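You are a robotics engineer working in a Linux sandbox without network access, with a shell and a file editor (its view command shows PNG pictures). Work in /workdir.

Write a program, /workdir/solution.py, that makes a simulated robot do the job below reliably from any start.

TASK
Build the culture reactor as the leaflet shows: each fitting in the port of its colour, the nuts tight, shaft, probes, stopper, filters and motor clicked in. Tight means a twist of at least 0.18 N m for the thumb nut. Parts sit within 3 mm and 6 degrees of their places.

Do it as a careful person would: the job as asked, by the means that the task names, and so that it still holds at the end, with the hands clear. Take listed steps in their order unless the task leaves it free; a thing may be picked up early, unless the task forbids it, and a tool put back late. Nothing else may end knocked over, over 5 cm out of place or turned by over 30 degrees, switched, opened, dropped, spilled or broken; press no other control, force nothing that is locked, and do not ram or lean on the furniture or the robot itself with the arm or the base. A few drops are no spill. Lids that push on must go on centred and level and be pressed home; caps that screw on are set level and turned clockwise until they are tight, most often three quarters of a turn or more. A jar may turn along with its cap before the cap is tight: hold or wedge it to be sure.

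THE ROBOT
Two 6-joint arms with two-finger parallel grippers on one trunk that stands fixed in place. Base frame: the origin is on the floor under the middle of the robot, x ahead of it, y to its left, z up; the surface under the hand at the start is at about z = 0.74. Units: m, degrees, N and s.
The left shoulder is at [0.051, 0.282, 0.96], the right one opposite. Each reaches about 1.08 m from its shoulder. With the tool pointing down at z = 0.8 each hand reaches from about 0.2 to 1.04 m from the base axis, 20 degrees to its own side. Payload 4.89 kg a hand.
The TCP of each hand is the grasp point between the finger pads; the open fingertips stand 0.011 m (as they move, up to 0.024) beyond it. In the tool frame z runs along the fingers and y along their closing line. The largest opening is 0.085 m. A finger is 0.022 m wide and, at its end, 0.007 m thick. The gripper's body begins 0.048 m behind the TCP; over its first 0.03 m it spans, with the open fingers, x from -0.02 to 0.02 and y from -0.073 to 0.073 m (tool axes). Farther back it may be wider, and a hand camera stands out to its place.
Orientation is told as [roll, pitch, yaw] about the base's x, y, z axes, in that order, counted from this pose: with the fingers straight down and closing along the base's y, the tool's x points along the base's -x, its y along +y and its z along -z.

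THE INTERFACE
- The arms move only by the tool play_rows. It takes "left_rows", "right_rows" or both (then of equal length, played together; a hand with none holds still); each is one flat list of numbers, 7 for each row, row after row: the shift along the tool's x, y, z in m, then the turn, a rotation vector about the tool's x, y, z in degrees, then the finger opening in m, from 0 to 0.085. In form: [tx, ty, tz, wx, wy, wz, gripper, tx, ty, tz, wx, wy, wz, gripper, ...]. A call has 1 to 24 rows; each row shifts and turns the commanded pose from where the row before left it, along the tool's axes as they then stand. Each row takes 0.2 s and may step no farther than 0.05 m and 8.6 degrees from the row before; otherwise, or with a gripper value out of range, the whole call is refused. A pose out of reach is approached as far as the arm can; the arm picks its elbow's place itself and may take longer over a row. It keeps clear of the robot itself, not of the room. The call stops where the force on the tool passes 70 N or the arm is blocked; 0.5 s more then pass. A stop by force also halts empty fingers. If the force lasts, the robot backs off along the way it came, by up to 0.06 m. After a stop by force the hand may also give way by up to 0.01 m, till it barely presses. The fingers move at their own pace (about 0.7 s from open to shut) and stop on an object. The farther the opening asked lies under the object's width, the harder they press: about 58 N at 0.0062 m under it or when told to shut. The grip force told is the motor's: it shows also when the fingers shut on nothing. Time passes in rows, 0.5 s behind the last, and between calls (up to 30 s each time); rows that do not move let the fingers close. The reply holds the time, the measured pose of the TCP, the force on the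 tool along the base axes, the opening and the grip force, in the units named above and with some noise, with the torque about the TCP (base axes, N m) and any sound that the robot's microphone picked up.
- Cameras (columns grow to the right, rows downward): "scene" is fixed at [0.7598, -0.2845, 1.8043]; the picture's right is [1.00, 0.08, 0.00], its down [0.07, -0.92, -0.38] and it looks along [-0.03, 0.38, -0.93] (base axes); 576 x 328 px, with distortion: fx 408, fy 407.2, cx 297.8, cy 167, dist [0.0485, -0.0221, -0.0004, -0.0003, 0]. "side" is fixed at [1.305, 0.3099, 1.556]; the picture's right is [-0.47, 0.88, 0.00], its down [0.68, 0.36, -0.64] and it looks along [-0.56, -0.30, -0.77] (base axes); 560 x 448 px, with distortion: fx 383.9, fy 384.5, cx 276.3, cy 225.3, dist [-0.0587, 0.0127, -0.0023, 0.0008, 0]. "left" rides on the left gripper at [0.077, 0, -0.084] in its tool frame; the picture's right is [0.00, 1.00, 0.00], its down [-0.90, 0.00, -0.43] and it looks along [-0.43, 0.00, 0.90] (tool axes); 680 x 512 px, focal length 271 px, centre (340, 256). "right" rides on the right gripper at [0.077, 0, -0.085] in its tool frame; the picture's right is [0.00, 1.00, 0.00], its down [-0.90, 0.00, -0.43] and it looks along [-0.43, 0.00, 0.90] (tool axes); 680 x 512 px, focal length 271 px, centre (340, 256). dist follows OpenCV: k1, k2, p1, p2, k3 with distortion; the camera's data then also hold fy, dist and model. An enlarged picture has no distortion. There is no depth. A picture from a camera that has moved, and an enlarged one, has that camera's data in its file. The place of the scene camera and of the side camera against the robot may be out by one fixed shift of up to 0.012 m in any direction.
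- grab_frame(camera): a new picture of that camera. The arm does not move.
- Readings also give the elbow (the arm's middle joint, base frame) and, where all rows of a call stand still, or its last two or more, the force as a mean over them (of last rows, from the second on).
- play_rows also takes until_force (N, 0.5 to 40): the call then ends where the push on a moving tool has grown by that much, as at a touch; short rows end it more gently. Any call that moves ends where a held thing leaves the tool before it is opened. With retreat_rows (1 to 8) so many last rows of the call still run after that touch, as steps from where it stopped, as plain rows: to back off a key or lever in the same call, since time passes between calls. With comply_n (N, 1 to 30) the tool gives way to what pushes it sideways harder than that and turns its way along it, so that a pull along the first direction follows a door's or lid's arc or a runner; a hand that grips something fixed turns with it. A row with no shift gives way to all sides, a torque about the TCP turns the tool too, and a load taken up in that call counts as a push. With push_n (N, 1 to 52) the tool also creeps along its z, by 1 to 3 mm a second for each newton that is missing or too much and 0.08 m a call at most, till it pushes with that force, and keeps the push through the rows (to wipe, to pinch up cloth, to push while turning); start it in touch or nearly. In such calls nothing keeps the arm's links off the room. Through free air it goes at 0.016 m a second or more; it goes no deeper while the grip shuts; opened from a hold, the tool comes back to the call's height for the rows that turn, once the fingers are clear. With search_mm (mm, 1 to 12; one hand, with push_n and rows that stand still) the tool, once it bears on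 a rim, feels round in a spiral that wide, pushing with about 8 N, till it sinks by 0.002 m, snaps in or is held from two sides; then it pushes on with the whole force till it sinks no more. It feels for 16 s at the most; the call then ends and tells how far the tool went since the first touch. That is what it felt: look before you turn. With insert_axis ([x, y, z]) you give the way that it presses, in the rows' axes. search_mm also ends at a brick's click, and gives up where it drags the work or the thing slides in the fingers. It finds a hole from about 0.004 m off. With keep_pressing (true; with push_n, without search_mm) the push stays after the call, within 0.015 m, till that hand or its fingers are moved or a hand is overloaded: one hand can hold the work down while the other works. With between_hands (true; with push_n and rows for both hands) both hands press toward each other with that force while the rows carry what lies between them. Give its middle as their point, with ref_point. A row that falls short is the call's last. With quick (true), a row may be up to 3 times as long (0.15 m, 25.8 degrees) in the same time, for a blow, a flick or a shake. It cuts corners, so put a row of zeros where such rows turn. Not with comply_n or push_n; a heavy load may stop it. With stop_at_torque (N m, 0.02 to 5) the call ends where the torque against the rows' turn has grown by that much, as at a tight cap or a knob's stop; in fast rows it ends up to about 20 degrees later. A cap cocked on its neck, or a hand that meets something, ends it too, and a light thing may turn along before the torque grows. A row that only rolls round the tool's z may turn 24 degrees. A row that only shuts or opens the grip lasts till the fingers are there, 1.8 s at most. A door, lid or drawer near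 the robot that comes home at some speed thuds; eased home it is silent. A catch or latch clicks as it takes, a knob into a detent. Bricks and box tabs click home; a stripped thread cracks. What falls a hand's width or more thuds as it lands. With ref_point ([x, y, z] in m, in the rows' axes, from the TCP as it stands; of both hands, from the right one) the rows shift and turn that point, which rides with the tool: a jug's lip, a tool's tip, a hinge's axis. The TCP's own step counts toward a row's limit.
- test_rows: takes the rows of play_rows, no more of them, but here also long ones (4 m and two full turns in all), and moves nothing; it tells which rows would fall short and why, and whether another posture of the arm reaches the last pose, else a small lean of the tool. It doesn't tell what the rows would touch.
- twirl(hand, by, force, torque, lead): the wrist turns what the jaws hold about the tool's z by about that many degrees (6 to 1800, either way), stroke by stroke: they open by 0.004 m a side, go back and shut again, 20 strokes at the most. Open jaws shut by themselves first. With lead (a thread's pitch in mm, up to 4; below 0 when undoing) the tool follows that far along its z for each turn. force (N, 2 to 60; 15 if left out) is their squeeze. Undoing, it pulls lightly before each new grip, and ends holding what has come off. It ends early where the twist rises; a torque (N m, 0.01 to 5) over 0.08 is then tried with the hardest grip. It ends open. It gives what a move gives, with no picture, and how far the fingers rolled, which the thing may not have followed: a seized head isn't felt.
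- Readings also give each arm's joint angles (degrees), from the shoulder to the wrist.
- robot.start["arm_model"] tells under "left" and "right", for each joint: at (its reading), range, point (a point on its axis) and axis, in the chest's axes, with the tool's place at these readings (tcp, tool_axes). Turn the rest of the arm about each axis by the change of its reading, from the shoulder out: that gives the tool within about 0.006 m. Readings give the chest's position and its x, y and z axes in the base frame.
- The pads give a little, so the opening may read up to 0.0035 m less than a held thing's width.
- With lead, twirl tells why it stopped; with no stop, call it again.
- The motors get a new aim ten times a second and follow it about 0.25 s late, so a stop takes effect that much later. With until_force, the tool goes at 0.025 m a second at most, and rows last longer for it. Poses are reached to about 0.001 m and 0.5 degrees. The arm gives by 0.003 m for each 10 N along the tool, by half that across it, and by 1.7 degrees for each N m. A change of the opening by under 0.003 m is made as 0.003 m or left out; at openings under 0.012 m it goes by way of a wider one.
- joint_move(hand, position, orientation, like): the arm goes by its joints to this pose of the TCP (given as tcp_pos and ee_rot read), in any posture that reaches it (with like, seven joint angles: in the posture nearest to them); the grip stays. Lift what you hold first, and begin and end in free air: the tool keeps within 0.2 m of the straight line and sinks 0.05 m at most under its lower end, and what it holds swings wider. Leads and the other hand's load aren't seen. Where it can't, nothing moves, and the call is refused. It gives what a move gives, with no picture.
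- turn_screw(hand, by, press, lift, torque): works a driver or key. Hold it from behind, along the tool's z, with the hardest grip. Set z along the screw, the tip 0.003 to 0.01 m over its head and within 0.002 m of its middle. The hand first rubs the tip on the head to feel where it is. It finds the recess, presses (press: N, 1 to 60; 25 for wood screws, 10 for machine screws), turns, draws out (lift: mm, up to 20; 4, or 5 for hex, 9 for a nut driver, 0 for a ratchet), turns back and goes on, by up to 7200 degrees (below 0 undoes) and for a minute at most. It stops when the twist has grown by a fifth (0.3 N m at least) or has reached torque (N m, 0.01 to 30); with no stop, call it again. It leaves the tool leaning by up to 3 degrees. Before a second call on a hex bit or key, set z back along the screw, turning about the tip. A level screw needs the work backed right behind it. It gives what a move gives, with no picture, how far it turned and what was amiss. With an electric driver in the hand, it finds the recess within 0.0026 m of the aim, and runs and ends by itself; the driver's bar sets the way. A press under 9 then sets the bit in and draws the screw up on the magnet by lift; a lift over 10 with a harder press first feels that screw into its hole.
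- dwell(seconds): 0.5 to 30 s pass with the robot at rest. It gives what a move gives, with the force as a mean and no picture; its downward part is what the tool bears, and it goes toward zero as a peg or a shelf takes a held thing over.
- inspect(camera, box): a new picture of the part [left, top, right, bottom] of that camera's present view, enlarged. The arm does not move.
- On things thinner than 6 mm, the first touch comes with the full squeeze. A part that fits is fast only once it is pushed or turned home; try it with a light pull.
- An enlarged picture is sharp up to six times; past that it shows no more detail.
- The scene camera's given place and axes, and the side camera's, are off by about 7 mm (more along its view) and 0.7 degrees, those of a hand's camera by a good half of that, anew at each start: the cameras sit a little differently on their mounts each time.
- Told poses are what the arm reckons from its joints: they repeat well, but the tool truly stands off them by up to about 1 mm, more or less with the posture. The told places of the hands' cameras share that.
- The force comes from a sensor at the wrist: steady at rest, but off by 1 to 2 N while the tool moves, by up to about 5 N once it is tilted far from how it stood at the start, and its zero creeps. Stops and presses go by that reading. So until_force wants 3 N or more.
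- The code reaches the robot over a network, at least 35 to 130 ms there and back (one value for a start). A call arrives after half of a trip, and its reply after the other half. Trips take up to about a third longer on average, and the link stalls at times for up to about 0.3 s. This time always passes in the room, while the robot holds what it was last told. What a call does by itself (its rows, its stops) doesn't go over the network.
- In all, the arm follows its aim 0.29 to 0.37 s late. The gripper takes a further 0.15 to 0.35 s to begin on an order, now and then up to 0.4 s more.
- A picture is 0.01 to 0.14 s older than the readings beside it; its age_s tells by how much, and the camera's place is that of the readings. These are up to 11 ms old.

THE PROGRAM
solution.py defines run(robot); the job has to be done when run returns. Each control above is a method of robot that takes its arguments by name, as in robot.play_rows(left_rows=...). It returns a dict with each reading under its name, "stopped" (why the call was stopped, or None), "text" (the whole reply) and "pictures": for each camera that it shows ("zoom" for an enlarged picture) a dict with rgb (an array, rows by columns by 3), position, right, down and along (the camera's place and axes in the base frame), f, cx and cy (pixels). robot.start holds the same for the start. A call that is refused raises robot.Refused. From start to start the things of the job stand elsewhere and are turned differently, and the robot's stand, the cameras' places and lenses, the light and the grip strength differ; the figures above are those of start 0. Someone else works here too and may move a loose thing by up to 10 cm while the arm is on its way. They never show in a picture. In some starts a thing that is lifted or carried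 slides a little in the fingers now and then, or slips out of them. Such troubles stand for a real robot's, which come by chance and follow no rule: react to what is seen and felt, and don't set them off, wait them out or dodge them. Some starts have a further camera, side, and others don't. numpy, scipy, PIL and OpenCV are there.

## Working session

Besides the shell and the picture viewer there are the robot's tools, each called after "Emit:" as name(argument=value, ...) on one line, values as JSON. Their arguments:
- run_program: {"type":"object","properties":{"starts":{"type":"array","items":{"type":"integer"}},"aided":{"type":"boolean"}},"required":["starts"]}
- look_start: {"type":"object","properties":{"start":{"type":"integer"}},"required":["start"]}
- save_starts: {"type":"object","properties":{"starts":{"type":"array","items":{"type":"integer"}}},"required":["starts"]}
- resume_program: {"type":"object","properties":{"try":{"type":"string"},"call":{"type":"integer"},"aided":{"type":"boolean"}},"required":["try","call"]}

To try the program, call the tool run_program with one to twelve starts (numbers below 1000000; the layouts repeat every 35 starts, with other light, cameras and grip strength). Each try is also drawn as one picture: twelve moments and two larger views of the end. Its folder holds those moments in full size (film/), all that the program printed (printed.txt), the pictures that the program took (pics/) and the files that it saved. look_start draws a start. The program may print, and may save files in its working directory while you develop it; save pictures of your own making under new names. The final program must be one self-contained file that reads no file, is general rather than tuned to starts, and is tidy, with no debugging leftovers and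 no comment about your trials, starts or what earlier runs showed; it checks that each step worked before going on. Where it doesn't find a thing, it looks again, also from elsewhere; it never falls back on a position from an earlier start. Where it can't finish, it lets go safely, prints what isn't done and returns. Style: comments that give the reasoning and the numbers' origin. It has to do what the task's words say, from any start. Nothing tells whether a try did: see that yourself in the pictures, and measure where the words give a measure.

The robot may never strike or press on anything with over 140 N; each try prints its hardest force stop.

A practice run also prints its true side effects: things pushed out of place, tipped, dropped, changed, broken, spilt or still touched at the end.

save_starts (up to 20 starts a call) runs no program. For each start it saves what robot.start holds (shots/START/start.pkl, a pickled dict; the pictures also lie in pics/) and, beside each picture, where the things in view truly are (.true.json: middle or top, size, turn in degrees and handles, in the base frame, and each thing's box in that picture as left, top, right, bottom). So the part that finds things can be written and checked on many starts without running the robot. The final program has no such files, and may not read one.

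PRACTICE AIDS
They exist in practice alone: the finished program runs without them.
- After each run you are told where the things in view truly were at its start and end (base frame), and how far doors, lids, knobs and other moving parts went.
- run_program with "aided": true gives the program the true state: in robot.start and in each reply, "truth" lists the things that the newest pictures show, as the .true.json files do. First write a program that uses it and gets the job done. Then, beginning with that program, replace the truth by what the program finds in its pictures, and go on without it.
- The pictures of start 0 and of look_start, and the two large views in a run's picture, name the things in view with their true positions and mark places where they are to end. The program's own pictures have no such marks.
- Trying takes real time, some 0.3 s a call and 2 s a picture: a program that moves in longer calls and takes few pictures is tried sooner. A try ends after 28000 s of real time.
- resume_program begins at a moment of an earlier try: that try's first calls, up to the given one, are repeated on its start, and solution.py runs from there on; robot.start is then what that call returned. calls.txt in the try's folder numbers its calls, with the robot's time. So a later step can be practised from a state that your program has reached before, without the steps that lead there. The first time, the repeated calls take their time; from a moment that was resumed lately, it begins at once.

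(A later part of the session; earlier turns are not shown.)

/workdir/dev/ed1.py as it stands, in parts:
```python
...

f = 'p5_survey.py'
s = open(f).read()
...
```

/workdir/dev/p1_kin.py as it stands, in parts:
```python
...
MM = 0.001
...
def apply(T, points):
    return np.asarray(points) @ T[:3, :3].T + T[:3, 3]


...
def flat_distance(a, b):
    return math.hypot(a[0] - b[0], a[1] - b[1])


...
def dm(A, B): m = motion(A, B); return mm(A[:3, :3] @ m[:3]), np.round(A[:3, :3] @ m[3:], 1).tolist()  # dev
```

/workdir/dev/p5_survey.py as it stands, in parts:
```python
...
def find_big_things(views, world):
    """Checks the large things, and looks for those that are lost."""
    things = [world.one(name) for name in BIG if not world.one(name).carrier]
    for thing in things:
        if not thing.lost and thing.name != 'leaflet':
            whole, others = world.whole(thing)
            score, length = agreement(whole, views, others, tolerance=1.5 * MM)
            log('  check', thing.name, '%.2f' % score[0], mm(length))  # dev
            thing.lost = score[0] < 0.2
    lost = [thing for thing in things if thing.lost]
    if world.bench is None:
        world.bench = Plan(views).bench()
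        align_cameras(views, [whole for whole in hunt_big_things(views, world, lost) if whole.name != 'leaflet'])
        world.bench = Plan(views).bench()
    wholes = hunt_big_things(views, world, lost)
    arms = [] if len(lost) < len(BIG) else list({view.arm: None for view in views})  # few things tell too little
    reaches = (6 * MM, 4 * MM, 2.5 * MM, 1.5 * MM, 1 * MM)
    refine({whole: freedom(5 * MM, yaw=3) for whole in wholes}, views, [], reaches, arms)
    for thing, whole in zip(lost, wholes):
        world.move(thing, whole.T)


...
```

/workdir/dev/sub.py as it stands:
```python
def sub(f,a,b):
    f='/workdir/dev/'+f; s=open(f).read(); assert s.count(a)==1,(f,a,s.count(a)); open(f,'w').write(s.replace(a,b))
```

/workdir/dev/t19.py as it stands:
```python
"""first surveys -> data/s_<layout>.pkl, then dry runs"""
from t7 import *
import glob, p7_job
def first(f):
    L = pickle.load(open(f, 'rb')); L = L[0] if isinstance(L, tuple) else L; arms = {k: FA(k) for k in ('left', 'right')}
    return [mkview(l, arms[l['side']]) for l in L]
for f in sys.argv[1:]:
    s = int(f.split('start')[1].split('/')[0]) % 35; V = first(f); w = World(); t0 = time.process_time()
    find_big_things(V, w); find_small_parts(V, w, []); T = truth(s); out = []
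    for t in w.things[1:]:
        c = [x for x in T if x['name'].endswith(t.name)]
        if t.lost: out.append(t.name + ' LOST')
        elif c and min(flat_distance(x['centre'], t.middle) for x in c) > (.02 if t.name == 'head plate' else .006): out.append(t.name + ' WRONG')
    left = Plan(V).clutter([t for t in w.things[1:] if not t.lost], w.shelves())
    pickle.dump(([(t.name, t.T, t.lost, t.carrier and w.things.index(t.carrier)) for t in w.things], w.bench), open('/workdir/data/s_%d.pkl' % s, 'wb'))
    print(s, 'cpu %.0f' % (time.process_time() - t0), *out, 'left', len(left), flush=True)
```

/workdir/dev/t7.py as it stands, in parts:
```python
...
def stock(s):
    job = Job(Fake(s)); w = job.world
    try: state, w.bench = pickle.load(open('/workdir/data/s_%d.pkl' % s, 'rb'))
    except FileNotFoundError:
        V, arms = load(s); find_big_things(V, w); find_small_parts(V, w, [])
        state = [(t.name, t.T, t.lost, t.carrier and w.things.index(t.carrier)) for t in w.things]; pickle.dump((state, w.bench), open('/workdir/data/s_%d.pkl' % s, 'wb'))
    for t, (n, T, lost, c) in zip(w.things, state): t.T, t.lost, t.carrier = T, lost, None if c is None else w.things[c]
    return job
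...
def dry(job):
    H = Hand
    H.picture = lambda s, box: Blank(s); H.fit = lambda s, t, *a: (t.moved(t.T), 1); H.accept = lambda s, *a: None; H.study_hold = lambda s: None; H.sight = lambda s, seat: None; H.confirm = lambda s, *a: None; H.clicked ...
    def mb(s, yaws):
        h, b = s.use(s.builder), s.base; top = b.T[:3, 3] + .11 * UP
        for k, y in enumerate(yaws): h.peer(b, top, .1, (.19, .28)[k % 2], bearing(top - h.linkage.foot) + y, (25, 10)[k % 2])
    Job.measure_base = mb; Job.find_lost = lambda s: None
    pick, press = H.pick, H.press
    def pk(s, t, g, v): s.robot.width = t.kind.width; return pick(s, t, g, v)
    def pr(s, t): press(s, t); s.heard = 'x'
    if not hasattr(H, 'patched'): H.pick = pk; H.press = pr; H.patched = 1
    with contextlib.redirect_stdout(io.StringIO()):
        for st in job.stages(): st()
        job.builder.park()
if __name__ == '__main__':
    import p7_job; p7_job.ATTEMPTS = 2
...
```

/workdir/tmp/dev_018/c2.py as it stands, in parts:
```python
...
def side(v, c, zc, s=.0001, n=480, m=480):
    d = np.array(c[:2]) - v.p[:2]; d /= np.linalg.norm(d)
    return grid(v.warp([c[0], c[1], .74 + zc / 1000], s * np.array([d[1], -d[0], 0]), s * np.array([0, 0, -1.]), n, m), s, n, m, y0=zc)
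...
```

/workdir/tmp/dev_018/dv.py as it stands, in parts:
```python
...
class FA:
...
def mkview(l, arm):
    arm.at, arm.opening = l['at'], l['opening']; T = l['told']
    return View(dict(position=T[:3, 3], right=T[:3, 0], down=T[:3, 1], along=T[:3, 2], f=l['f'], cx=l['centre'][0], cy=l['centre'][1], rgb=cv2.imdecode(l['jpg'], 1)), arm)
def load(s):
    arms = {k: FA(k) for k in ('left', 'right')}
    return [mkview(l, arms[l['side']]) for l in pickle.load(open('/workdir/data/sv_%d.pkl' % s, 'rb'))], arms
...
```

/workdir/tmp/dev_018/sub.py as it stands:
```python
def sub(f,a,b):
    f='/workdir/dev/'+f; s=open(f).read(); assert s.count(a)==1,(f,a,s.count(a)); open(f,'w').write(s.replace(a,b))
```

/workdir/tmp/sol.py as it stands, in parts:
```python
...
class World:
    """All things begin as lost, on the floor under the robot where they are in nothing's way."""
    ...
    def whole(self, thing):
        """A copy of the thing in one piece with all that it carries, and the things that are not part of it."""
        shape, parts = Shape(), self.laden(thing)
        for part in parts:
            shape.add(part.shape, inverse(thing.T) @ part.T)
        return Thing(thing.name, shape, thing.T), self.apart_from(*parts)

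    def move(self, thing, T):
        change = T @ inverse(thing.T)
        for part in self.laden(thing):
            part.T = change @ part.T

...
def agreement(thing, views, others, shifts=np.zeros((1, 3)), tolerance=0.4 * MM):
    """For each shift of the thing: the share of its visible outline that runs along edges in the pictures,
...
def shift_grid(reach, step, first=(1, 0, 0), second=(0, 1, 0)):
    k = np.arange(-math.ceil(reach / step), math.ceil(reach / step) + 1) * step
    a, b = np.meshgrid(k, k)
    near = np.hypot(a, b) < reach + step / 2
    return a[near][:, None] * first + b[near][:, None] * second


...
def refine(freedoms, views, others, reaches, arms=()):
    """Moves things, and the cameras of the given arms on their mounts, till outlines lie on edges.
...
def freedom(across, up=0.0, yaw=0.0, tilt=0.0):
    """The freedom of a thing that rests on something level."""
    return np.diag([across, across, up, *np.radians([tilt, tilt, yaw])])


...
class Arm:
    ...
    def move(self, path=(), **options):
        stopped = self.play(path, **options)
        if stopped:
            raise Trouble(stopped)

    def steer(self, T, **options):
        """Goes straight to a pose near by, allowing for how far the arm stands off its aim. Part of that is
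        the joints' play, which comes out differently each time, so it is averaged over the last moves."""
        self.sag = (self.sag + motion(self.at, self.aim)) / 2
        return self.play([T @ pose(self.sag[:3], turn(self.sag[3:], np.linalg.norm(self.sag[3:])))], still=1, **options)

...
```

View /workdir/tmp/a.png

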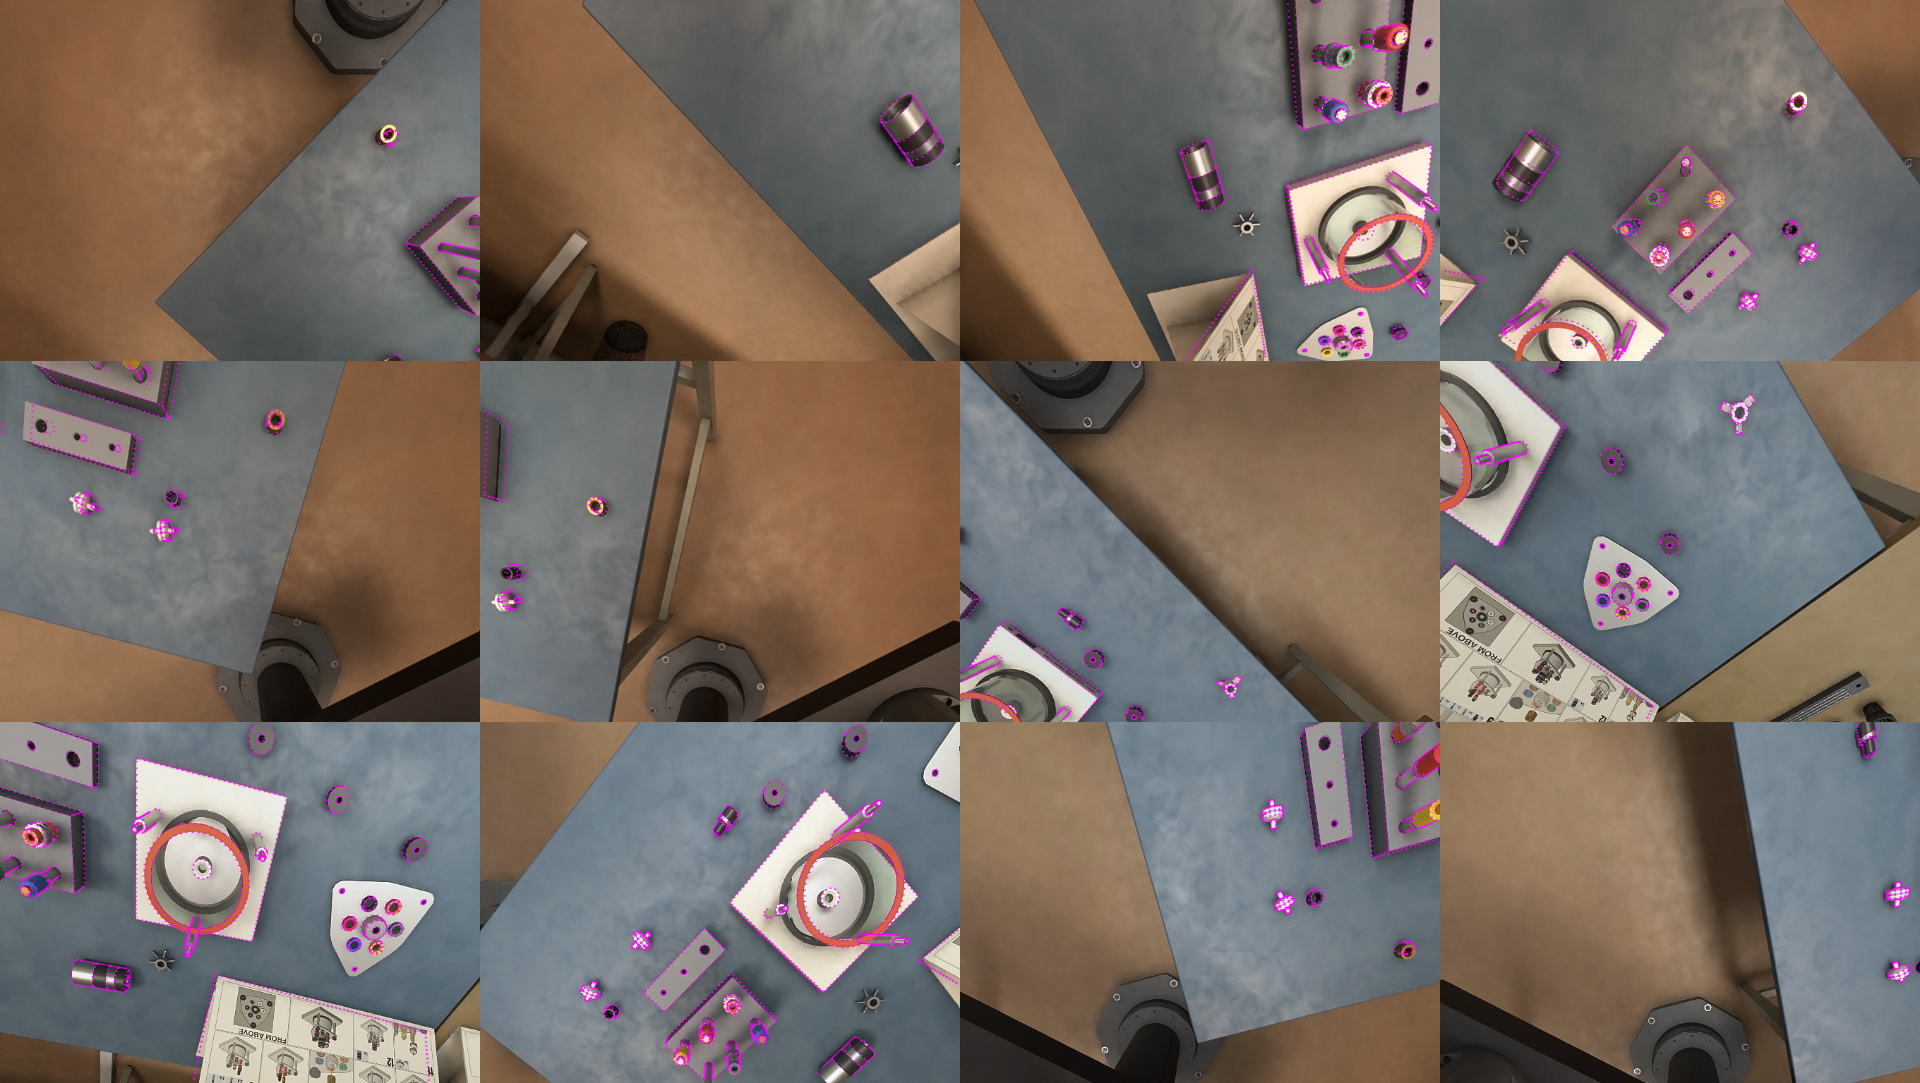

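```bash
cd /workdir/dev; cat p3_vision.py; grep -n "KINDS = " -A45 p2_world.py | cut -c1-170
```

```text
from p2_world import *


# ---------------------------------------------------------------- pictures

# Colours as (log R/G, log B/G), read from pictures of the kit; light and cameras shift them by up to about 0.2.
COLOURS = {'red': (1.2, -0.1), 'blue': (-0.75, 0.7), 'yellow': (0.17, -1.25), 'green': (-0.95, -0.75),
           'orange': (0.63, -0.7), 'gasket': (0.8, -0.42), 'black': (0.0, 0.0)}


def sample(image, uv):
    """Values between pixels; 0 outside the picture."""
    flat = uv.reshape(-1, 2).astype(np.float32)
    rows = np.resize(flat, (len(flat) // 1024 + 1, 1024, 2))  # OpenCV takes no very long single row
    values = cv2.remap(image, rows, None, cv2.INTER_LINEAR).reshape(-1, *image.shape[2:])
    return values[:len(flat)].reshape(*uv.shape[:-1], *image.shape[2:])


def slopes(image):
    return cv2.Scharr(image, -1, 1, 0, scale=1 / 32), cv2.Scharr(image, -1, 0, 1, scale=1 / 32)


def edge_grain(image, noise):
    """Edge strength (0 to 1) times the cosine and the sine of twice the edge normal's direction, and the strength
    itself. In the first two, edges that run any way at random average to 0."""
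    gx, gy = slopes(image)
    xx, yy, xy = (cv2.transform(product, np.ones((1, 3))) for product in (gx * gx, gy * gy, gx * gy))
    return cv2.merge([value / (xx + yy + np.float32(noise)) for value in (xx - yy, 2 * xy, xx + yy)])


class View:
    """One picture of a hand camera, with the hand as it stood."""

    def __init__(self, picture, arm):
        u, _, vt = np.linalg.svd(np.stack([picture['right'], picture['down'], picture['along']], 1))
        self.told, self.arm = pose(picture['position'], u @ vt), arm
        self.f, self.centre = picture['f'], np.array([picture['cx'], picture['cy']])
        self.rgb, self.size = picture['rgb'], np.array(picture['rgb'].shape[1::-1])
        self.hand = Thing('hand', hand_shape(round(arm.opening / MM)), arm.at)
        self.grains = {}

    @property
    def T(self):
        return self.told @ self.arm.camera_fix

    def project(self, points):
        seen = apply(inverse(self.T), points)
        return seen[..., :2] / np.maximum(seen[..., 2:], 0.01) * self.f + self.centre

    def inside(self, uv, border=0):
        return ((uv > border) & (uv < self.size - 1 - border)).all(-1)

    def pixel(self, point):
        """The size of a pixel at that point."""
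        return max(apply(inverse(self.T), point)[2], 0.05) / self.f

    def image(self):
        """The root of the brightness, whose noise is much the same in light and shade."""
        return cv2.GaussianBlur(np.sqrt(self.rgb.astype(np.float32) + 4), (0, 0), 0.8)

    def blurred(self, sigma):
        return cv2.GaussianBlur(self.image, (0, 0), sigma)

    def chroma(self):
        logs = np.log(cv2.GaussianBlur(self.rgb, (0, 0), 1).astype(np.float32) + 8)
        return logs[..., [0, 2]] - logs[..., [1]]

    def grain(self, level):
        """The edges at 1 / 2^level of the picture's size, and the slope that counts as half an edge."""
        if level not in self.grains:
            image = self.image
            for _ in range(level):
                image = cv2.pyrDown(image)
            gx, gy = slopes(image)
            noise = max(8 * np.median((gx * gx + gy * gy)[::4, ::4].sum(2)), 0.02)
            self.grains[level] = cv2.GaussianBlur(edge_grain(image, noise), (0, 0), 0.7), math.sqrt(noise)
        return self.grains[level]

    def unhidden(self, points, things):
        eye, free = self.T[:3, 3], np.ones(len(points), bool)
        middle = points.mean(0)
        spread, way = np.linalg.norm(points - middle, axis=1).max(), unit(middle - eye)
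        for thing in [self.hand, *things]:
            if np.linalg.norm(np.cross(thing.middle - eye, way)) < thing.shape.ball[1] + spread:
                back = inverse(thing.T)
                slack = -1.5 * MM if thing is self.hand else 0.25 * MM
                free &= ~thing.shape.hides(apply(back, points), apply(back, eye), slack)
        return free

    def outline(self, thing, others, gap):
        """The thing's visible edge points, where they show, and the edges' normals there."""
        points, ways = thing.shape.outline(apply(inverse(thing.T), self.T[:3, 3]), gap)
        points, ways = apply(thing.T, points), ways @ thing.T[:3, :3].T
        uv = self.project(points)
        along = (self.project(points + 0.1 * MM * ways) - uv) * self.pixel(thing.middle) / (0.1 * MM)
        keep = self.inside(uv, 3) & (np.linalg.norm(along, axis=1) > 0.25)
        if keep.any():
            keep[keep] = self.unhidden(points[keep], [thing, *others])
        return points[keep], uv[keep], unit(along[keep][:, ::-1] * [1, -1])


def agreement(thing, views, others, shifts=np.zeros((1, 3)), tolerance=0.4 * MM):
    """For each shift of the thing: the share of its visible outline that runs along edges in the pictures,
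    within about the tolerance. Also gives that outline's length."""
    total, count = np.zeros(len(shifts)), 0
    gap = max(min(thing.shape.ball[1] / 9, 4 * tolerance), 1.5 * MM)
    for view in views:
        points, _, normals = view.outline(thing, others, gap)
        if len(points):
            level = int(np.clip(round(math.log2(tolerance / view.pixel(thing.middle))), 0, 4))
            grain = sample(view.grain(level)[0], view.project(points + shifts[:, None]) / 2 ** level)
            nx, ny = normals.T
            total += grain[..., 0] @ (nx * nx - ny * ny) + grain[..., 1] @ (2 * nx * ny)
            count += len(points)
    return total / max(count, 12), count * gap / max(len(views), 1)


def shift_grid(reach, step, first=(1, 0, 0), second=(0, 1, 0)):
    k = np.arange(-math.ceil(reach / step), math.ceil(reach / step) + 1) * step
    a, b = np.meshgrid(k, k)
    near = np.hypot(a, b) < reach + step / 2
    return a[near][:, None] * first + b[near][:, None] * second


def best_poses(thing, poses, views, others, shifts, tolerance):
    """Each pose with the shift that suits it best; the best of them come first."""
    trials = []
    for T in poses:
        scores = agreement(thing.moved(T), views, others, shifts, tolerance)[0]
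        trials.append((scores.max(), shifted(T, shifts[scores.argmax()])))
    return [T for _, T in sorted(trials, key=lambda trial: -trial[0])]


def edge_offsets(view, uv, normals, reach):
    """How many pixels along each normal the nearest good edge lies, and its weight."""
    steps = np.arange(-math.ceil(reach) - 2, math.ceil(reach) + 2.1, 0.5)
    profile = sample(view.image, uv[:, None] + steps[:, None] * normals[:, None])
    slope = np.linalg.norm(profile[:, 2:] - profile[:, :-2], axis=2)
    steps, noise = steps[1:-1], view.grain(0)[1]
    peak = (slope[:, 1:-1] >= slope[:, :-2]) & (slope[:, 1:-1] >= slope[:, 2:])
    strength = slope[:, 1:-1] ** 2 / (slope[:, 1:-1] ** 2 + (2 * noise) ** 2) * peak
    k, i = (strength * np.exp(-0.5 * (steps[1:-1] / reach) ** 2)).argmax(1), np.arange(len(uv))
    a, b, c = slope[i, k], slope[i, k + 1], slope[i, k + 2]
    offset = steps[k + 1] + 0.25 * (a - c) / np.minimum(a - 2 * b + c, -1e-6)
    return offset, strength[i, k] * view.inside(uv, reach + 2)


def refine(freedoms, views, others, reaches, arms=()):
    """Moves things, and the cameras of the given arms on their mounts, till outlines lie on edges.
    `freedoms` gives for each thing a 6 x n matrix: the shifts and turns (about its middle) that it may make,
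    each as large as it is likely to be. `reaches` are the distances over which edges are sought, in turn."""
    # The cameras are out by "a good half" of 7 mm and 0.7 degrees, says the robot's description.
    mount = np.diag([4 * MM] * 3 + [math.radians(0.4)] * 3)
    blocks = {**freedoms, **{arm: mount for arm in arms}}
    ends = np.cumsum([0] + [m.shape[1] for m in blocks.values()])
    place = {key: slice(a, b) for key, a, b in zip(blocks, ends, ends[1:])}
    gone = np.zeros(ends[-1])
    for reach in reaches:
        rows, offsets, weights = [], [], []
        for view, thing in itertools.product(views, freedoms):
            rest = [t for t in [*others, *freedoms] if t is not thing]
            pixel = view.pixel(thing.middle)
            points, uv, normals = view.outline(thing, rest, max(min(thing.shape.ball[1] / 25, 7 * pixel), 0.7 * MM))
            if len(points) < 6:
                continue
            offset, weight = edge_offsets(view, uv, normals, max(reach / pixel, 1.5))
            seen = apply(inverse(view.T), points)
            pull = np.c_[normals, -(normals * seen[:, :2]).sum(1) / seen[:, 2]] * view.f * pixel / seen[:, 2:]
            row = np.zeros((len(points), ends[-1]))
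            if view.arm in arms:
                row[:, place[view.arm]] = -np.c_[pull, np.cross(seen, pull)] @ mount
            pull = pull @ view.T[:3, :3].T
            row[:, place[thing]] = np.c_[pull, np.cross(points - thing.middle, pull)] @ freedoms[thing]
            # Neighbouring points err alike, so all of one outline count as some 25 of 0.12 mm or 0.4 pixels.
            error = max(0.12 * MM, 0.4 * pixel)
            rows.append(row / error)
            offsets.append(offset * pixel / error)
            weights.append(np.c_[weight * min(1, 25 / len(points)), 0 * weight + max(reach / error / 3, 1)])
        if not rows:
            return
        J, e, (weight, scale) = np.concatenate(rows), np.concatenate(offsets), np.concatenate(weights).T
        step = np.zeros(ends[-1])
        for _ in range(6):
            w = weight / (1 + ((e - J @ step) / scale) ** 2)
            step = np.linalg.solve(J.T @ (w[:, None] * J) + np.eye(len(step)), J.T @ (w * e) - gone)
        gone += step
        for key, matrix in blocks.items():
            change = matrix @ step[place[key]]
            change = pose(change[:3], Rotation.from_rotvec(change[3:]).as_matrix())
            if key in freedoms:
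                key.T = pose(key.middle) @ change @ pose(-key.middle) @ key.T
            else:
                key.camera_fix = key.camera_fix @ change


def freedom(across, up=0.0, yaw=0.0, tilt=0.0):
    """The freedom of a thing that rests on something level."""
    return np.diag([across, across, up, *np.radians([tilt, tilt, yaw])])
307:KINDS = {
308-    'stirrer shaft': Kind(shaft_shape(), 10, (94, 102), lean=60),
309-    'steel impeller': Kind(impeller_shape(6, 0), 18, (11.5,), period=60),
310-    'spacer sleeve': Kind(ring_shape(8.5, 20, 7), 17, (4,)),
311-    'plastic impeller': Kind(impeller_shape(3, 40), 18, (11.5,), period=120),
312-    'head plate': Kind(plate_shape(), 32, (13.8,), lean=45, period=360),
313-    'thumb nut': Kind(nut_shape(), 26, (5,), count=3),
314-    'drive coupling': Kind(ring_shape(10, 18, 6.8), 20, (4.5,)),
315-    'blanking stopper': Kind(stopper_shape(), 18, (13, 16, 19), lean=60, tilt=90),
316-    'temperature probe': Kind(probe_shape(60, 'yellow'), 18, (74, 80), lean=60),
317-    'oxygen probe': Kind(probe_shape(70, 'blue'), 18, (84, 90), lean=60),
318-    'acidity probe': Kind(probe_shape(70, 'red'), 18, (84, 90), lean=60),
319-    'vent condenser': Kind(condenser_shape(), 22, (55, 61), lean=60),
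320-    'air pipe': Kind(air_pipe_shape(), 15, (96, 104), lean=60),
321-    'filter': Kind(filter_shape(), 25, (6, 9, 12.5), lean=60, tilt=90, count=2),
322-    'motor': Kind(motor_shape(), 38.6, (36, 56), tilt=90),
323-}
324-
325-# The rack's two rows of holes, 47 mm apart; the parts in them stand 4 mm above the bench.
326-RACK = {'stirrer shaft': (46, 23.5), 'air pipe': (0, 23.5), 'oxygen probe': (-46, 23.5),
327-        'temperature probe': (46, -23.5), 'acidity probe': (0, -23.5), 'vent condenser': (-46, -23.5)}
328-RACK_FLOOR, RACK_TOP = 4, 38
329-HOLDER_TOP, HOLDER_HOLES = 18, ((-42, 6.5), (0, 3.5), (42, 3.5))
330-SHELVES = {'base': 20, 'head plate': PLATE_TOP, 'rack': RACK_TOP, 'holder': HOLDER_TOP}  # tops that a part can lie on
331-
332-
333-def rack_shape():
334-    shape = Shape().block((-68, -44, 0), (68, 44, RACK_TOP))
335-    for name, at in RACK.items():
336-        shape.rim(RACK_TOP, 5.5 if name == 'stirrer shaft' else 6.5, at)
337-    return shape
338-
339-
340-def holder_shape():
341-    shape = Shape().block((-62, -20, 0), (62, 20, HOLDER_TOP))
342-    for x, r in HOLDER_HOLES:
343-        shape.rim(HOLDER_TOP, r, (x, 0))
344-    return shape
345-
346-
347-# ---------------------------------------------------------------- what stands where
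348-
349-class Thing:
350-    def __init__(self, name, shape, T=np.eye(4), carrier=None, lost=False):
351-        self.name, self.shape, self.T, self.kind = name, shape, T, KINDS.get(name)
352-        self.carrier = carrier  # the thing that it sits in and moves with
```

```bash
cd /workdir/dev; cat > t23.py <<'E'
from t7 import *
import p1_kin
def first(f):
    L = pickle.load(open(f, 'rb')); L = L[0] if isinstance(L, tuple) else L; arms = {k: FA(k) for k in ('left', 'right')}
    return [mkview(l, arms[l['side']]) for l in L]
def report(V, w):
    for a in sorted({v.arm for v in V}, key=lambda a: a.side): print(a.side, dm(np.eye(4), a.camera_fix))
    G = shift_grid(.012, .001)
    for k, v in enumerate(V):
        out = []
        for n in ('base', 'head plate', 'rack', 'holder'):
            t, others = w.whole(w.one(n)); s, l = agreement(t, [v], others, G, .001)
            if l > .1: out.append('%s %.2f>%.2f %s' % (n[:4], s[len(G) // 2], s.max(), np.round(G[s.argmax()][:2] * 1000).astype(int)))
        print(k, v.arm.side[0], *out)
if __name__ == '__main__':
    f = sys.argv[1]; V = first(f); w = World()
    find_big_things(V, w); report(V, w)
    arms = list({v.arm: None for v in V})
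    for k in range(2):
        wholes = [w.whole(w.one(n))[0] for n in BIG if n != 'leaflet']
        refine({x: freedom(5 * MM, yaw=3) for x in wholes}, V, [], (8 * MM, 6 * MM, 4 * MM, 2.5 * MM, 1.5 * MM, 1 * MM), arms)
        for x in wholes: w.move(w.one(x.name), x.T)
        report(V, w)
E
./py t23.py /workdir/log/022_start23/sv1.pkl
```

```text
left ([6.7, 3.9, 6.2], [0.2, 0.5, -0.0])
right ([4.9, 2.8, 8.3], [0.2, -0.9, -0.7])
0 r rack 0.82>0.82 [0 0]
1 r
2 r base 0.74>0.74 [0 0] head 0.52>0.72 [ 1 -3] rack 0.54>0.55 [-1  1] hold 0.91>0.91 [0 0]
3 r base 0.57>0.71 [4 4] rack 0.51>0.70 [2 2] hold 0.67>0.89 [2 2]
4 r rack 0.45>0.71 [4 5] hold 0.59>0.84 [5 6]
5 r rack 0.17>0.48 [5 9]
6 l base 0.77>0.77 [0 0] hold 0.75>0.77 [ 1 -1]
7 l base 0.75>0.75 [0 0] head 0.85>0.85 [0 0]
8 l base 0.74>0.74 [0 0] head 0.83>0.83 [0 0] rack 0.66>0.66 [0 0] hold 0.89>0.89 [0 0]
9 l base 0.78>0.78 [0 0] rack 0.67>0.67 [-1  0] hold 0.88>0.88 [0 0]
10 l rack 0.78>0.78 [0 0] hold 0.89>0.89 [0 0]
11 l
left ([7.2, 2.2, 6.4], [0.1, 0.5, -0.1])
right ([2.4, -1.7, 13.1], [-0.1, -0.4, -0.4])
0 r rack 0.83>0.83 [0 0]
1 r
2 r base 0.73>0.73 [0 0] head 0.68>0.71 [ 0 -1] rack 0.57>0.57 [0 0] hold 0.93>0.93 [0 0]
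3 r base 0.76>0.76 [0 0] rack 0.77>0.77 [0 0] hold 0.89>0.89 [0 0]
4 r rack 0.72>0.72 [-1  0] hold 0.91>0.91 [0 0]
5 r rack 0.81>0.82 [2 2]
6 l base 0.76>0.76 [0 0] hold 0.77>0.77 [0 0]
7 l base 0.74>0.74 [0 0] head 0.84>0.84 [0 0]
8 l base 0.74>0.74 [0 0] head 0.84>0.84 [0 0] rack 0.67>0.67 [0 0] hold 0.90>0.90 [0 0]
9 l base 0.78>0.78 [0 0] rack 0.68>0.68 [0 0] hold 0.88>0.88 [0 0]
10 l rack 0.78>0.78 [0 0] hold 0.90>0.90 [0 0]
11 l
left ([7.1, 2.2, 6.4], [0.1, 0.5, -0.1])
right ([2.4, -1.8, 13.1], [-0.1, -0.4, -0.4])
0 r rack 0.83>0.83 [0 0]
1 r
2 r base 0.73>0.73 [0 0] head 0.68>0.71 [ 0 -1] rack 0.57>0.57 [0 0] hold 0.93>0.93 [0 0]
3 r base 0.76>0.76 [0 0] rack 0.77>0.77 [0 0] hold 0.89>0.89 [0 0]
4 r rack 0.72>0.72 [-1  0] hold 0.91>0.91 [0 0]
5 r rack 0.81>0.82 [2 2]
6 l base 0.76>0.76 [0 0] hold 0.77>0.77 [0 0]
7 l base 0.74>0.74 [0 0] head 0.84>0.84 [0 0]
8 l base 0.74>0.74 [0 0] head 0.84>0.84 [0 0] rack 0.67>0.67 [0 0] hold 0.90>0.90 [0 0]
9 l base 0.78>0.78 [0 0] rack 0.68>0.68 [0 0] hold 0.88>0.88 [0 0]
10 l rack 0.78>0.78 [0 0] hold 0.90>0.90 [0 0]
11 l
```

```bash
cd /workdir/dev; cat > ed.py <<'E'
from sub import sub
sub('p5_survey.py', """    reaches = (6 * MM, 4 * MM, 2.5 * MM, 1.5 * MM, 1 * MM)
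    refine({whole: freedom(5 * MM, yaw=3) for whole in wholes}, views, [], reaches, arms)
""", """    for _ in range(3 if arms else 1):  # a camera that sits far out along its view is only caught step by step
        refine({whole: freedom(5 * MM, yaw=3) for whole in wholes}, views, [], np.array([8, 6, 4, 2.5, 1.5, 1]) * MM, arms)
""")
sub('t19.py', """    left = Plan""", """    G = shift_grid(.012, .001); worst = 0
    for v, n in itertools.product(V, ('base', 'head plate', 'rack', 'holder')):
        t, others = w.whole(w.one(n)); sc, l = agreement(t, [v], others, G, .001)
        if l > .2: worst = max(worst, np.linalg.norm(G[sc.argmax()]))
    out.append('worst %.0f' % (worst * 1000)); out += [str(mm(a.camera_fix[:3, 3])) for a in {v.arm: 0 for v in V}]
    left = Plan""")
E
./py ed.py; L=(022_start23 019_start11 020_start17 018_start0 018_start3 018_start9 018_start26 019_start2 019_start5 019_start8 020_start12 020_start14 020_start19 022_start10 022_start15 022_start16 022_start18 022_start24 022_start25 022_start6); A=; B=; for i in ${!L[@]}; do if ((i%2)); then A="$A /workdir/log/${L[$i]}/sv1.pkl"; else B="$B /workdir/log/${L[$i]}/sv1.pkl"; fi; done; (./py t19.py $A > /workdir/tmp/o1.txt 2>&1 &  ./py t19.py $B > /workdir/tmp/o2.txt 2>&1; wait); cat /workdir/tmp/o1.txt /workdir/tmp/o2.txt
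```

```text
11 cpu 75 worst 3 [0.3, 2.0, -8.6] [3.4, 4.8, 7.3] left 5
0 cpu 61 worst 2 [2.7, -0.7, 1.1] [2.3, -6.8, -0.5] left 1
9 cpu 56 worst 2 [-1.0, -0.3, 6.1] [0.3, -0.5, 1.3] left 0
2 cpu 59 worst 2 [-3.0, -5.9, 3.6] [-1.3, 0.3, 4.2] left 1
8 cpu 49 worst 2 [-0.6, 1.1, 4.8] [-1.7, 2.0, 0.7] left 0
14 cpu 49 worst 2 [-0.3, -1.9, 2.3] [1.2, 2.6, 3.4] left 0
10 cpu 53 worst 3 [3.2, -5.9, 6.9] [2.1, -0.1, -0.4] left 0
16 cpu 52 worst 2 [-1.6, 1.1, -0.9] [1.2, 2.1, 8.7] left 0
24 cpu 50 worst 2 [0.2, 0.0, -2.5] [-0.2, -1.4, 4.7] left 0
23 cpu 64 worst 2 [2.1, -1.3, 13.3] [7.4, 2.8, 7.0] left 2
17 cpu 54 worst 11 [4.0, -3.5, 7.4] [1.9, 3.2, -5.6] left 0
3 cpu 50 worst 1 [-4.4, -0.1, -3.4] [1.1, 2.8, 2.2] left 0
26 cpu 54 worst 1 [2.0, -0.9, 3.5] [1.7, 4.1, 2.0] left 0
5 cpu 52 worst 1 [-2.8, -0.9, -1.7] [3.1, -1.8, -3.6] left 0
12 cpu 51 worst 2 [4.0, 4.4, 7.1] [0.1, -3.5, 11.6] left 0
19 cpu 54 worst 1 [-1.4, -0.2, -0.5] [3.3, 1.5, -11.2] left 0
15 cpu 49 worst 2 [-1.4, -2.5, 4.9] [-0.1, -1.3, 2.6] left 0
18 cpu 51 worst 1 [-2.4, 4.8, -0.2] [2.5, -0.6, -2.5] left 0
25 cpu 55 worst 2 [0.8, -0.9, 1.6] [2.2, 2.7, 5.2] left 1
```

```bash
cd /workdir/dev; cat py; (./py t7.py 6 10 12 14 15 16 17 > /workdir/tmp/o1.txt 2>&1 &  ./py t7.py 18 19 20 21 23 24 25 > /workdir/tmp/o2.txt 2>&1; wait); cat /workdir/tmp/o1.txt /workdir/tmp/o2.txt | cut -c1-420
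```

```text
#!/bin/bash
OMP_NUM_THREADS=1 OPENBLAS_NUM_THREADS=1 PYTHONPATH=/workdir/dev:$PYTHONPATH exec timeout ${T:-560} python "$@"
6 right cpu 1 rows 186 TROUBLE the top of the stirrer shaft was not felt | TROUBLE the stirrer shaft cannot be found | FAIL the stirrer shaft could not be fitted
10 left cpu 8 rows 301 draw [-30.0, 30.0, 0.0] ['motor'] | MOVE motor l 90 | stirr 12 | TROUBLE the top of the stirrer shaft was not felt | TROUBLE the stirrer shaft cannot be found | FAIL the stirrer shaft could not be fitted
12 left cpu 1 rows 188 stirr 22 | TROUBLE the top of the stirrer shaft was not felt | TROUBLE the stirrer shaft cannot be found | FAIL the stirrer shaft could not be fitted
14 left cpu 2 rows 225 draw [-20.0, 10.0, 0.0] [] | TROUBLE the top of the stirrer shaft was not felt | TROUBLE the stirrer shaft cannot be found | FAIL the stirrer shaft could not be fitted
15 left cpu 5 rows 316 draw [-120.0, 50.0, 0.0] ['steel impeller'] | MOVE steel l 0 | TROUBLE the top of the stirrer shaft was not felt | TROUBLE the stirrer shaft cannot be found | FAIL the stirrer shaft could not be fitted
16 right cpu 1 rows 179 TROUBLE the top of the stirrer shaft was not felt | TROUBLE the stirrer shaft cannot be found | FAIL the stirrer shaft could not be fitted
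17 left cpu 2 rows 253 draw [-80.0, 100.0, 0.0] [] | stirr 12 | TROUBLE the top of the stirrer shaft was not felt | TROUBLE the stirrer shaft cannot be found | FAIL the stirrer shaft could not be fitted
18 left cpu 10 rows 351 draw [-50.0, 50.0, 0.0] ['plastic impeller', 'thumb nut'] | MOVE plast l 0 | MOVE thumb l 0 | stirr 12 | TROUBLE the top of the stirrer shaft was not felt | TROUBLE the stirrer shaft cannot be found | FAIL the stirrer shaft could not be fitted
19 left cpu 8 rows 328 draw [-110.0, 20.0, 0.0] ['spacer sleeve', 'thumb nut'] | MOVE space l 0 | MOVE thumb l 0 | stirr 12 | TROUBLE the top of the stirrer shaft was not felt | TROUBLE the stirrer shaft cannot be found | FAIL the stirrer shaft could not be fitted
20 left cpu 2 rows 221 draw [-20.0, 0.0, 0.0] [] | TROUBLE the top of the stirrer shaft was not felt | TROUBLE the stirrer shaft cannot be found | FAIL the stirrer shaft could not be fitted
21 left cpu 8 rows 364 draw [-60.0, 50.0, 0.0] ['steel impeller', 'thumb nut'] | MOVE steel l 0 | MOVE thumb l 0 | TROUBLE the top of the stirrer shaft was not felt | TROUBLE the stirrer shaft cannot be found | FAIL the stirrer shaft could not be fitted
23 left cpu 2 rows 216 draw [-30.0, -10.0, -0.0] [] | TROUBLE the top of the stirrer shaft was not felt | TROUBLE the stirrer shaft cannot be found | FAIL the stirrer shaft could not be fitted
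24 right cpu 187 rows 98 TROUBLE there is no way to bring the stirrer shaft to its place | TROUBLE there is no way to bring the stirrer shaft to its place | FAIL the stirrer shaft could not be fitted
25 right cpu 1 rows 187 TROUBLE the top of the stirrer shaft was not felt | TROUBLE the stirrer shaft cannot be found | FAIL the stirrer shaft could not be fitted
```

```bash
cd /workdir/dev; cat > ed.py <<'E'
from sub import sub
sub('t7.py', "if not hasattr(H, 'patched'): H.pick = pk;", "steer = H.steer\n    def sr(s, T, **k): return steer(s, T, **k) or k.get('until_force') == 5\n    if not hasattr(H, 'patched'): H.steer = sr; H.pick = pk;")
E
./py ed.py; cat dv.py; (./py t7.py 6 10 12 14 15 16 17 > /workdir/tmp/o1.txt 2>&1 &  ./py t7.py 18 19 20 21 23 25 > /workdir/tmp/o2.txt 2>&1; wait); cat /workdir/tmp/o1.txt /workdir/tmp/o2.txt | cut -c1-420
```

```text
"""offline helpers"""
import pickle, time, sys
from p5_survey import *
from mont import mont
from tr import truth
class FA:
    def __init__(s, side): s.side = side; s.camera_fix = np.eye(4); s.opening = .085; s.at = np.eye(4); s.calibrated = False
def mkview(l, arm):
    arm.at, arm.opening = l['at'], l['opening']; T = l['told']
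    return View(dict(position=T[:3, 3], right=T[:3, 0], down=T[:3, 1], along=T[:3, 2], f=l['f'], cx=l['centre'][0], cy=l['centre'][1], rgb=cv2.imdecode(l['jpg'], 1)), arm)
def load(s):
    arms = {k: FA(k) for k in ('left', 'right')}
    return [mkview(l, arms[l['side']]) for l in pickle.load(open('/workdir/data/sv_%d.pkl' % s, 'rb'))], arms
def overlay(v, things, others=(), k=1, gap=None):
    im = cv2.resize(np.ascontiguousarray(v.rgb[:, :, ::-1]), None, fx=k, fy=k, interpolation=cv2.INTER_CUBIC)
    for t in things:
        for u in v.outline(t, [o for o in [*things, *others] if o is not t], gap or 7 * v.pixel(t.middle) / k)[1]:
            cv2.circle(im, tuple(np.round(((u + .5) * k - .5) * 16).astype(int).tolist()), 10, (255, 0, 255), -1, cv2.LINE_AA, 4)
    return im
def fixtxt(a): return '%s mm %s deg' % (np.round(a.camera_fix[:3, 3] * 1e3, 1), np.round(Rotation.from_matrix(a.camera_fix[:3, :3]).as_rotvec(degrees=True), 2))
def pack(v): return dict(side=v.arm.side, told=v.told, f=v.f, centre=v.centre, jpg=cv2.imencode('.jpg', v.rgb, [1, 96])[1], at=v.hand.T, opening=v.arm.opening if v.hand.shape is hand_shape(round(v.arm.opening / MM)) else .085, fix=v.arm.camera_fix)
def restore(state):
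    w = World()
    for t, (n, T, lost, c) in zip(w.things, state): t.T, t.lost, t.carrier = T, lost, None if c is None else w.things[c]
    return w
def replay(tag, k):
    what, name, T, l, state, tr = pickle.load(open('/workdir/log/%s/v%03d.pkl' % (tag, k), 'rb')); a = FA(l['side']); a.camera_fix = l['fix']
    return name, T, mkview(l, a), restore(state), tr
6 right cpu 8 rows 1456 MOVE plast r 22 | head  22 | TROUBLE the thumb nut did not get tight | TROUBLE the thumb nut did not get tight | FAIL the thumb nut could not be fitted
10 left cpu 15 rows 1499 draw [-30.0, 30.0, 0.0] ['motor'] | MOVE motor l 90 | stirr 12 | MOVE steel l 12 | head  22 | TROUBLE the thumb nut did not get tight | TROUBLE the thumb nut did not get tight | FAIL the thumb nut could not be fitted
12 left cpu 5 rows 1351 stirr 22 | TROUBLE the thumb nut did not get tight | TROUBLE the thumb nut did not get tight | FAIL the thumb nut could not be fitted
14 left cpu 6 rows 1389 draw [-20.0, 10.0, 0.0] [] | head  12 | TROUBLE the thumb nut did not get tight | TROUBLE the thumb nut did not get tight | FAIL the thumb nut could not be fitted
15 left cpu 9 rows 1491 draw [-120.0, 50.0, 0.0] ['steel impeller'] | MOVE steel l 0 | head  30 | TROUBLE the thumb nut did not get tight | TROUBLE the thumb nut did not get tight | FAIL the thumb nut could not be fitted
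16 right cpu 11 rows 1442 MOVE space r 12 | head  22 | MOVE thumb r 12 | TROUBLE the thumb nut did not get tight | TROUBLE the thumb nut did not get tight | FAIL the thumb nut could not be fitted
17 left cpu 7 rows 1485 draw [-80.0, 100.0, 0.0] [] | stirr 12 | MOVE space l 22 | head  45 | TROUBLE the thumb nut did not get tight | TROUBLE the thumb nut did not get tight | FAIL the thumb nut could not be fitted
18 left cpu 15 rows 1567 draw [-50.0, 50.0, 0.0] ['plastic impeller', 'thumb nut'] | MOVE plast l 0 | MOVE thumb l 0 | stirr 12 | head  30 | TROUBLE the thumb nut did not get tight | TROUBLE the thumb nut did not get tight | FAIL the thumb nut could not be fitted
19 left cpu 13 rows 1516 draw [-110.0, 20.0, 0.0] ['spacer sleeve', 'thumb nut'] | MOVE space l 0 | MOVE thumb l 0 | stirr 12 | head  30 | TROUBLE the thumb nut did not get tight | TROUBLE the thumb nut did not get tight | FAIL the thumb nut could not be fitted
20 left cpu 6 rows 1386 draw [-20.0, 0.0, 0.0] [] | head  12 | TROUBLE the thumb nut did not get tight | TROUBLE the thumb nut did not get tight | FAIL the thumb nut could not be fitted
21 left cpu 14 rows 1654 draw [-60.0, 50.0, 0.0] ['steel impeller', 'thumb nut'] | MOVE steel l 0 | MOVE thumb l 0 | MOVE head  l 38 | TROUBLE the thumb nut did not get tight | TROUBLE the thumb nut did not get tight | FAIL the thumb nut could not be fitted
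23 left cpu 9 rows 1475 draw [-30.0, -10.0, -0.0] [] | MOVE steel l 12 | head  22 | TROUBLE the thumb nut did not get tight | TROUBLE the thumb nut did not get tight | FAIL the thumb nut could not be fitted
25 right cpu 7 rows 1539 MOVE head  l 38 | TROUBLE the thumb nut did not get tight | TROUBLE the thumb nut did not get tight | FAIL the thumb nut could not be fitted
```

```bash
cd /workdir/dev; cat > map.py <<'E'
from t7 import *
def draw(job, f='/workdir/tmp/a.png', S=900):
    im = np.full((int(1.4 * S), int(1.4 * S), 3), 255, np.uint8); w = job.world
    P = lambda p: np.c_[(.7 - np.atleast_2d(p)[:, 1]) * S, (1.4 - np.atleast_2d(p)[:, 0]) * S].astype(np.int32)
    cv2.polylines(im, [P(w.bench)], True, (200, 100, 0), 1)
    for h in job.hands:
        for r in (.805, .918, 1.0): cv2.circle(im, tuple(P(h.linkage.foot)[0].tolist()), int(r * S), (180, 180, 180), 1)
    for t in w.things[1:]:
        for p in t.shape.pieces: cv2.polylines(im, [cv2.convexHull(P(apply(t.T, p)))], True, (0, 0, 255) if t.lost else (0, 0, 0), 1)
        cv2.putText(im, t.name[:5], tuple((P(t.middle)[0] + 8).tolist()), 0, .4, (0, 120, 0))
    cv2.imwrite(f, im[50:int(1.15 * S)])
if __name__ == '__main__':
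    job = stock(int(sys.argv[1])); draw(job)
    for t in job.world.things[1:]: print(t.name[:6], [round(flat_distance(t.middle, h.linkage.foot), 2) for h in job.hands], end='; ')
E
./py map.py 24
```

```text
rack [0.7, 0.58]; base [0.78, 0.78]; leafle [0.91, 0.86]; holder [0.55, 0.7]; stirre [0.67, 0.53]; steel  [0.75, 0.93]; spacer [0.59, 0.83]; plasti [0.72, 0.97]; head p [1.02, 1.0]; thumb  [0.63, 0.9]; thumb  [0.85, 0.99]; thumb  [0.54, 0.83]; drive  [0.54, 0.61]; blanki [0.6, 0.5]; temper [0.64, 0.56]; oxygen [0.75, 0.59]; acidit [0.68, 0.59]; vent c [0.72, 0.63]; air pi [0.71, 0.56]; filter [0.84, 0.94]; filter [0.52, 0.74]; motor [0.42, 0.71]; 
```

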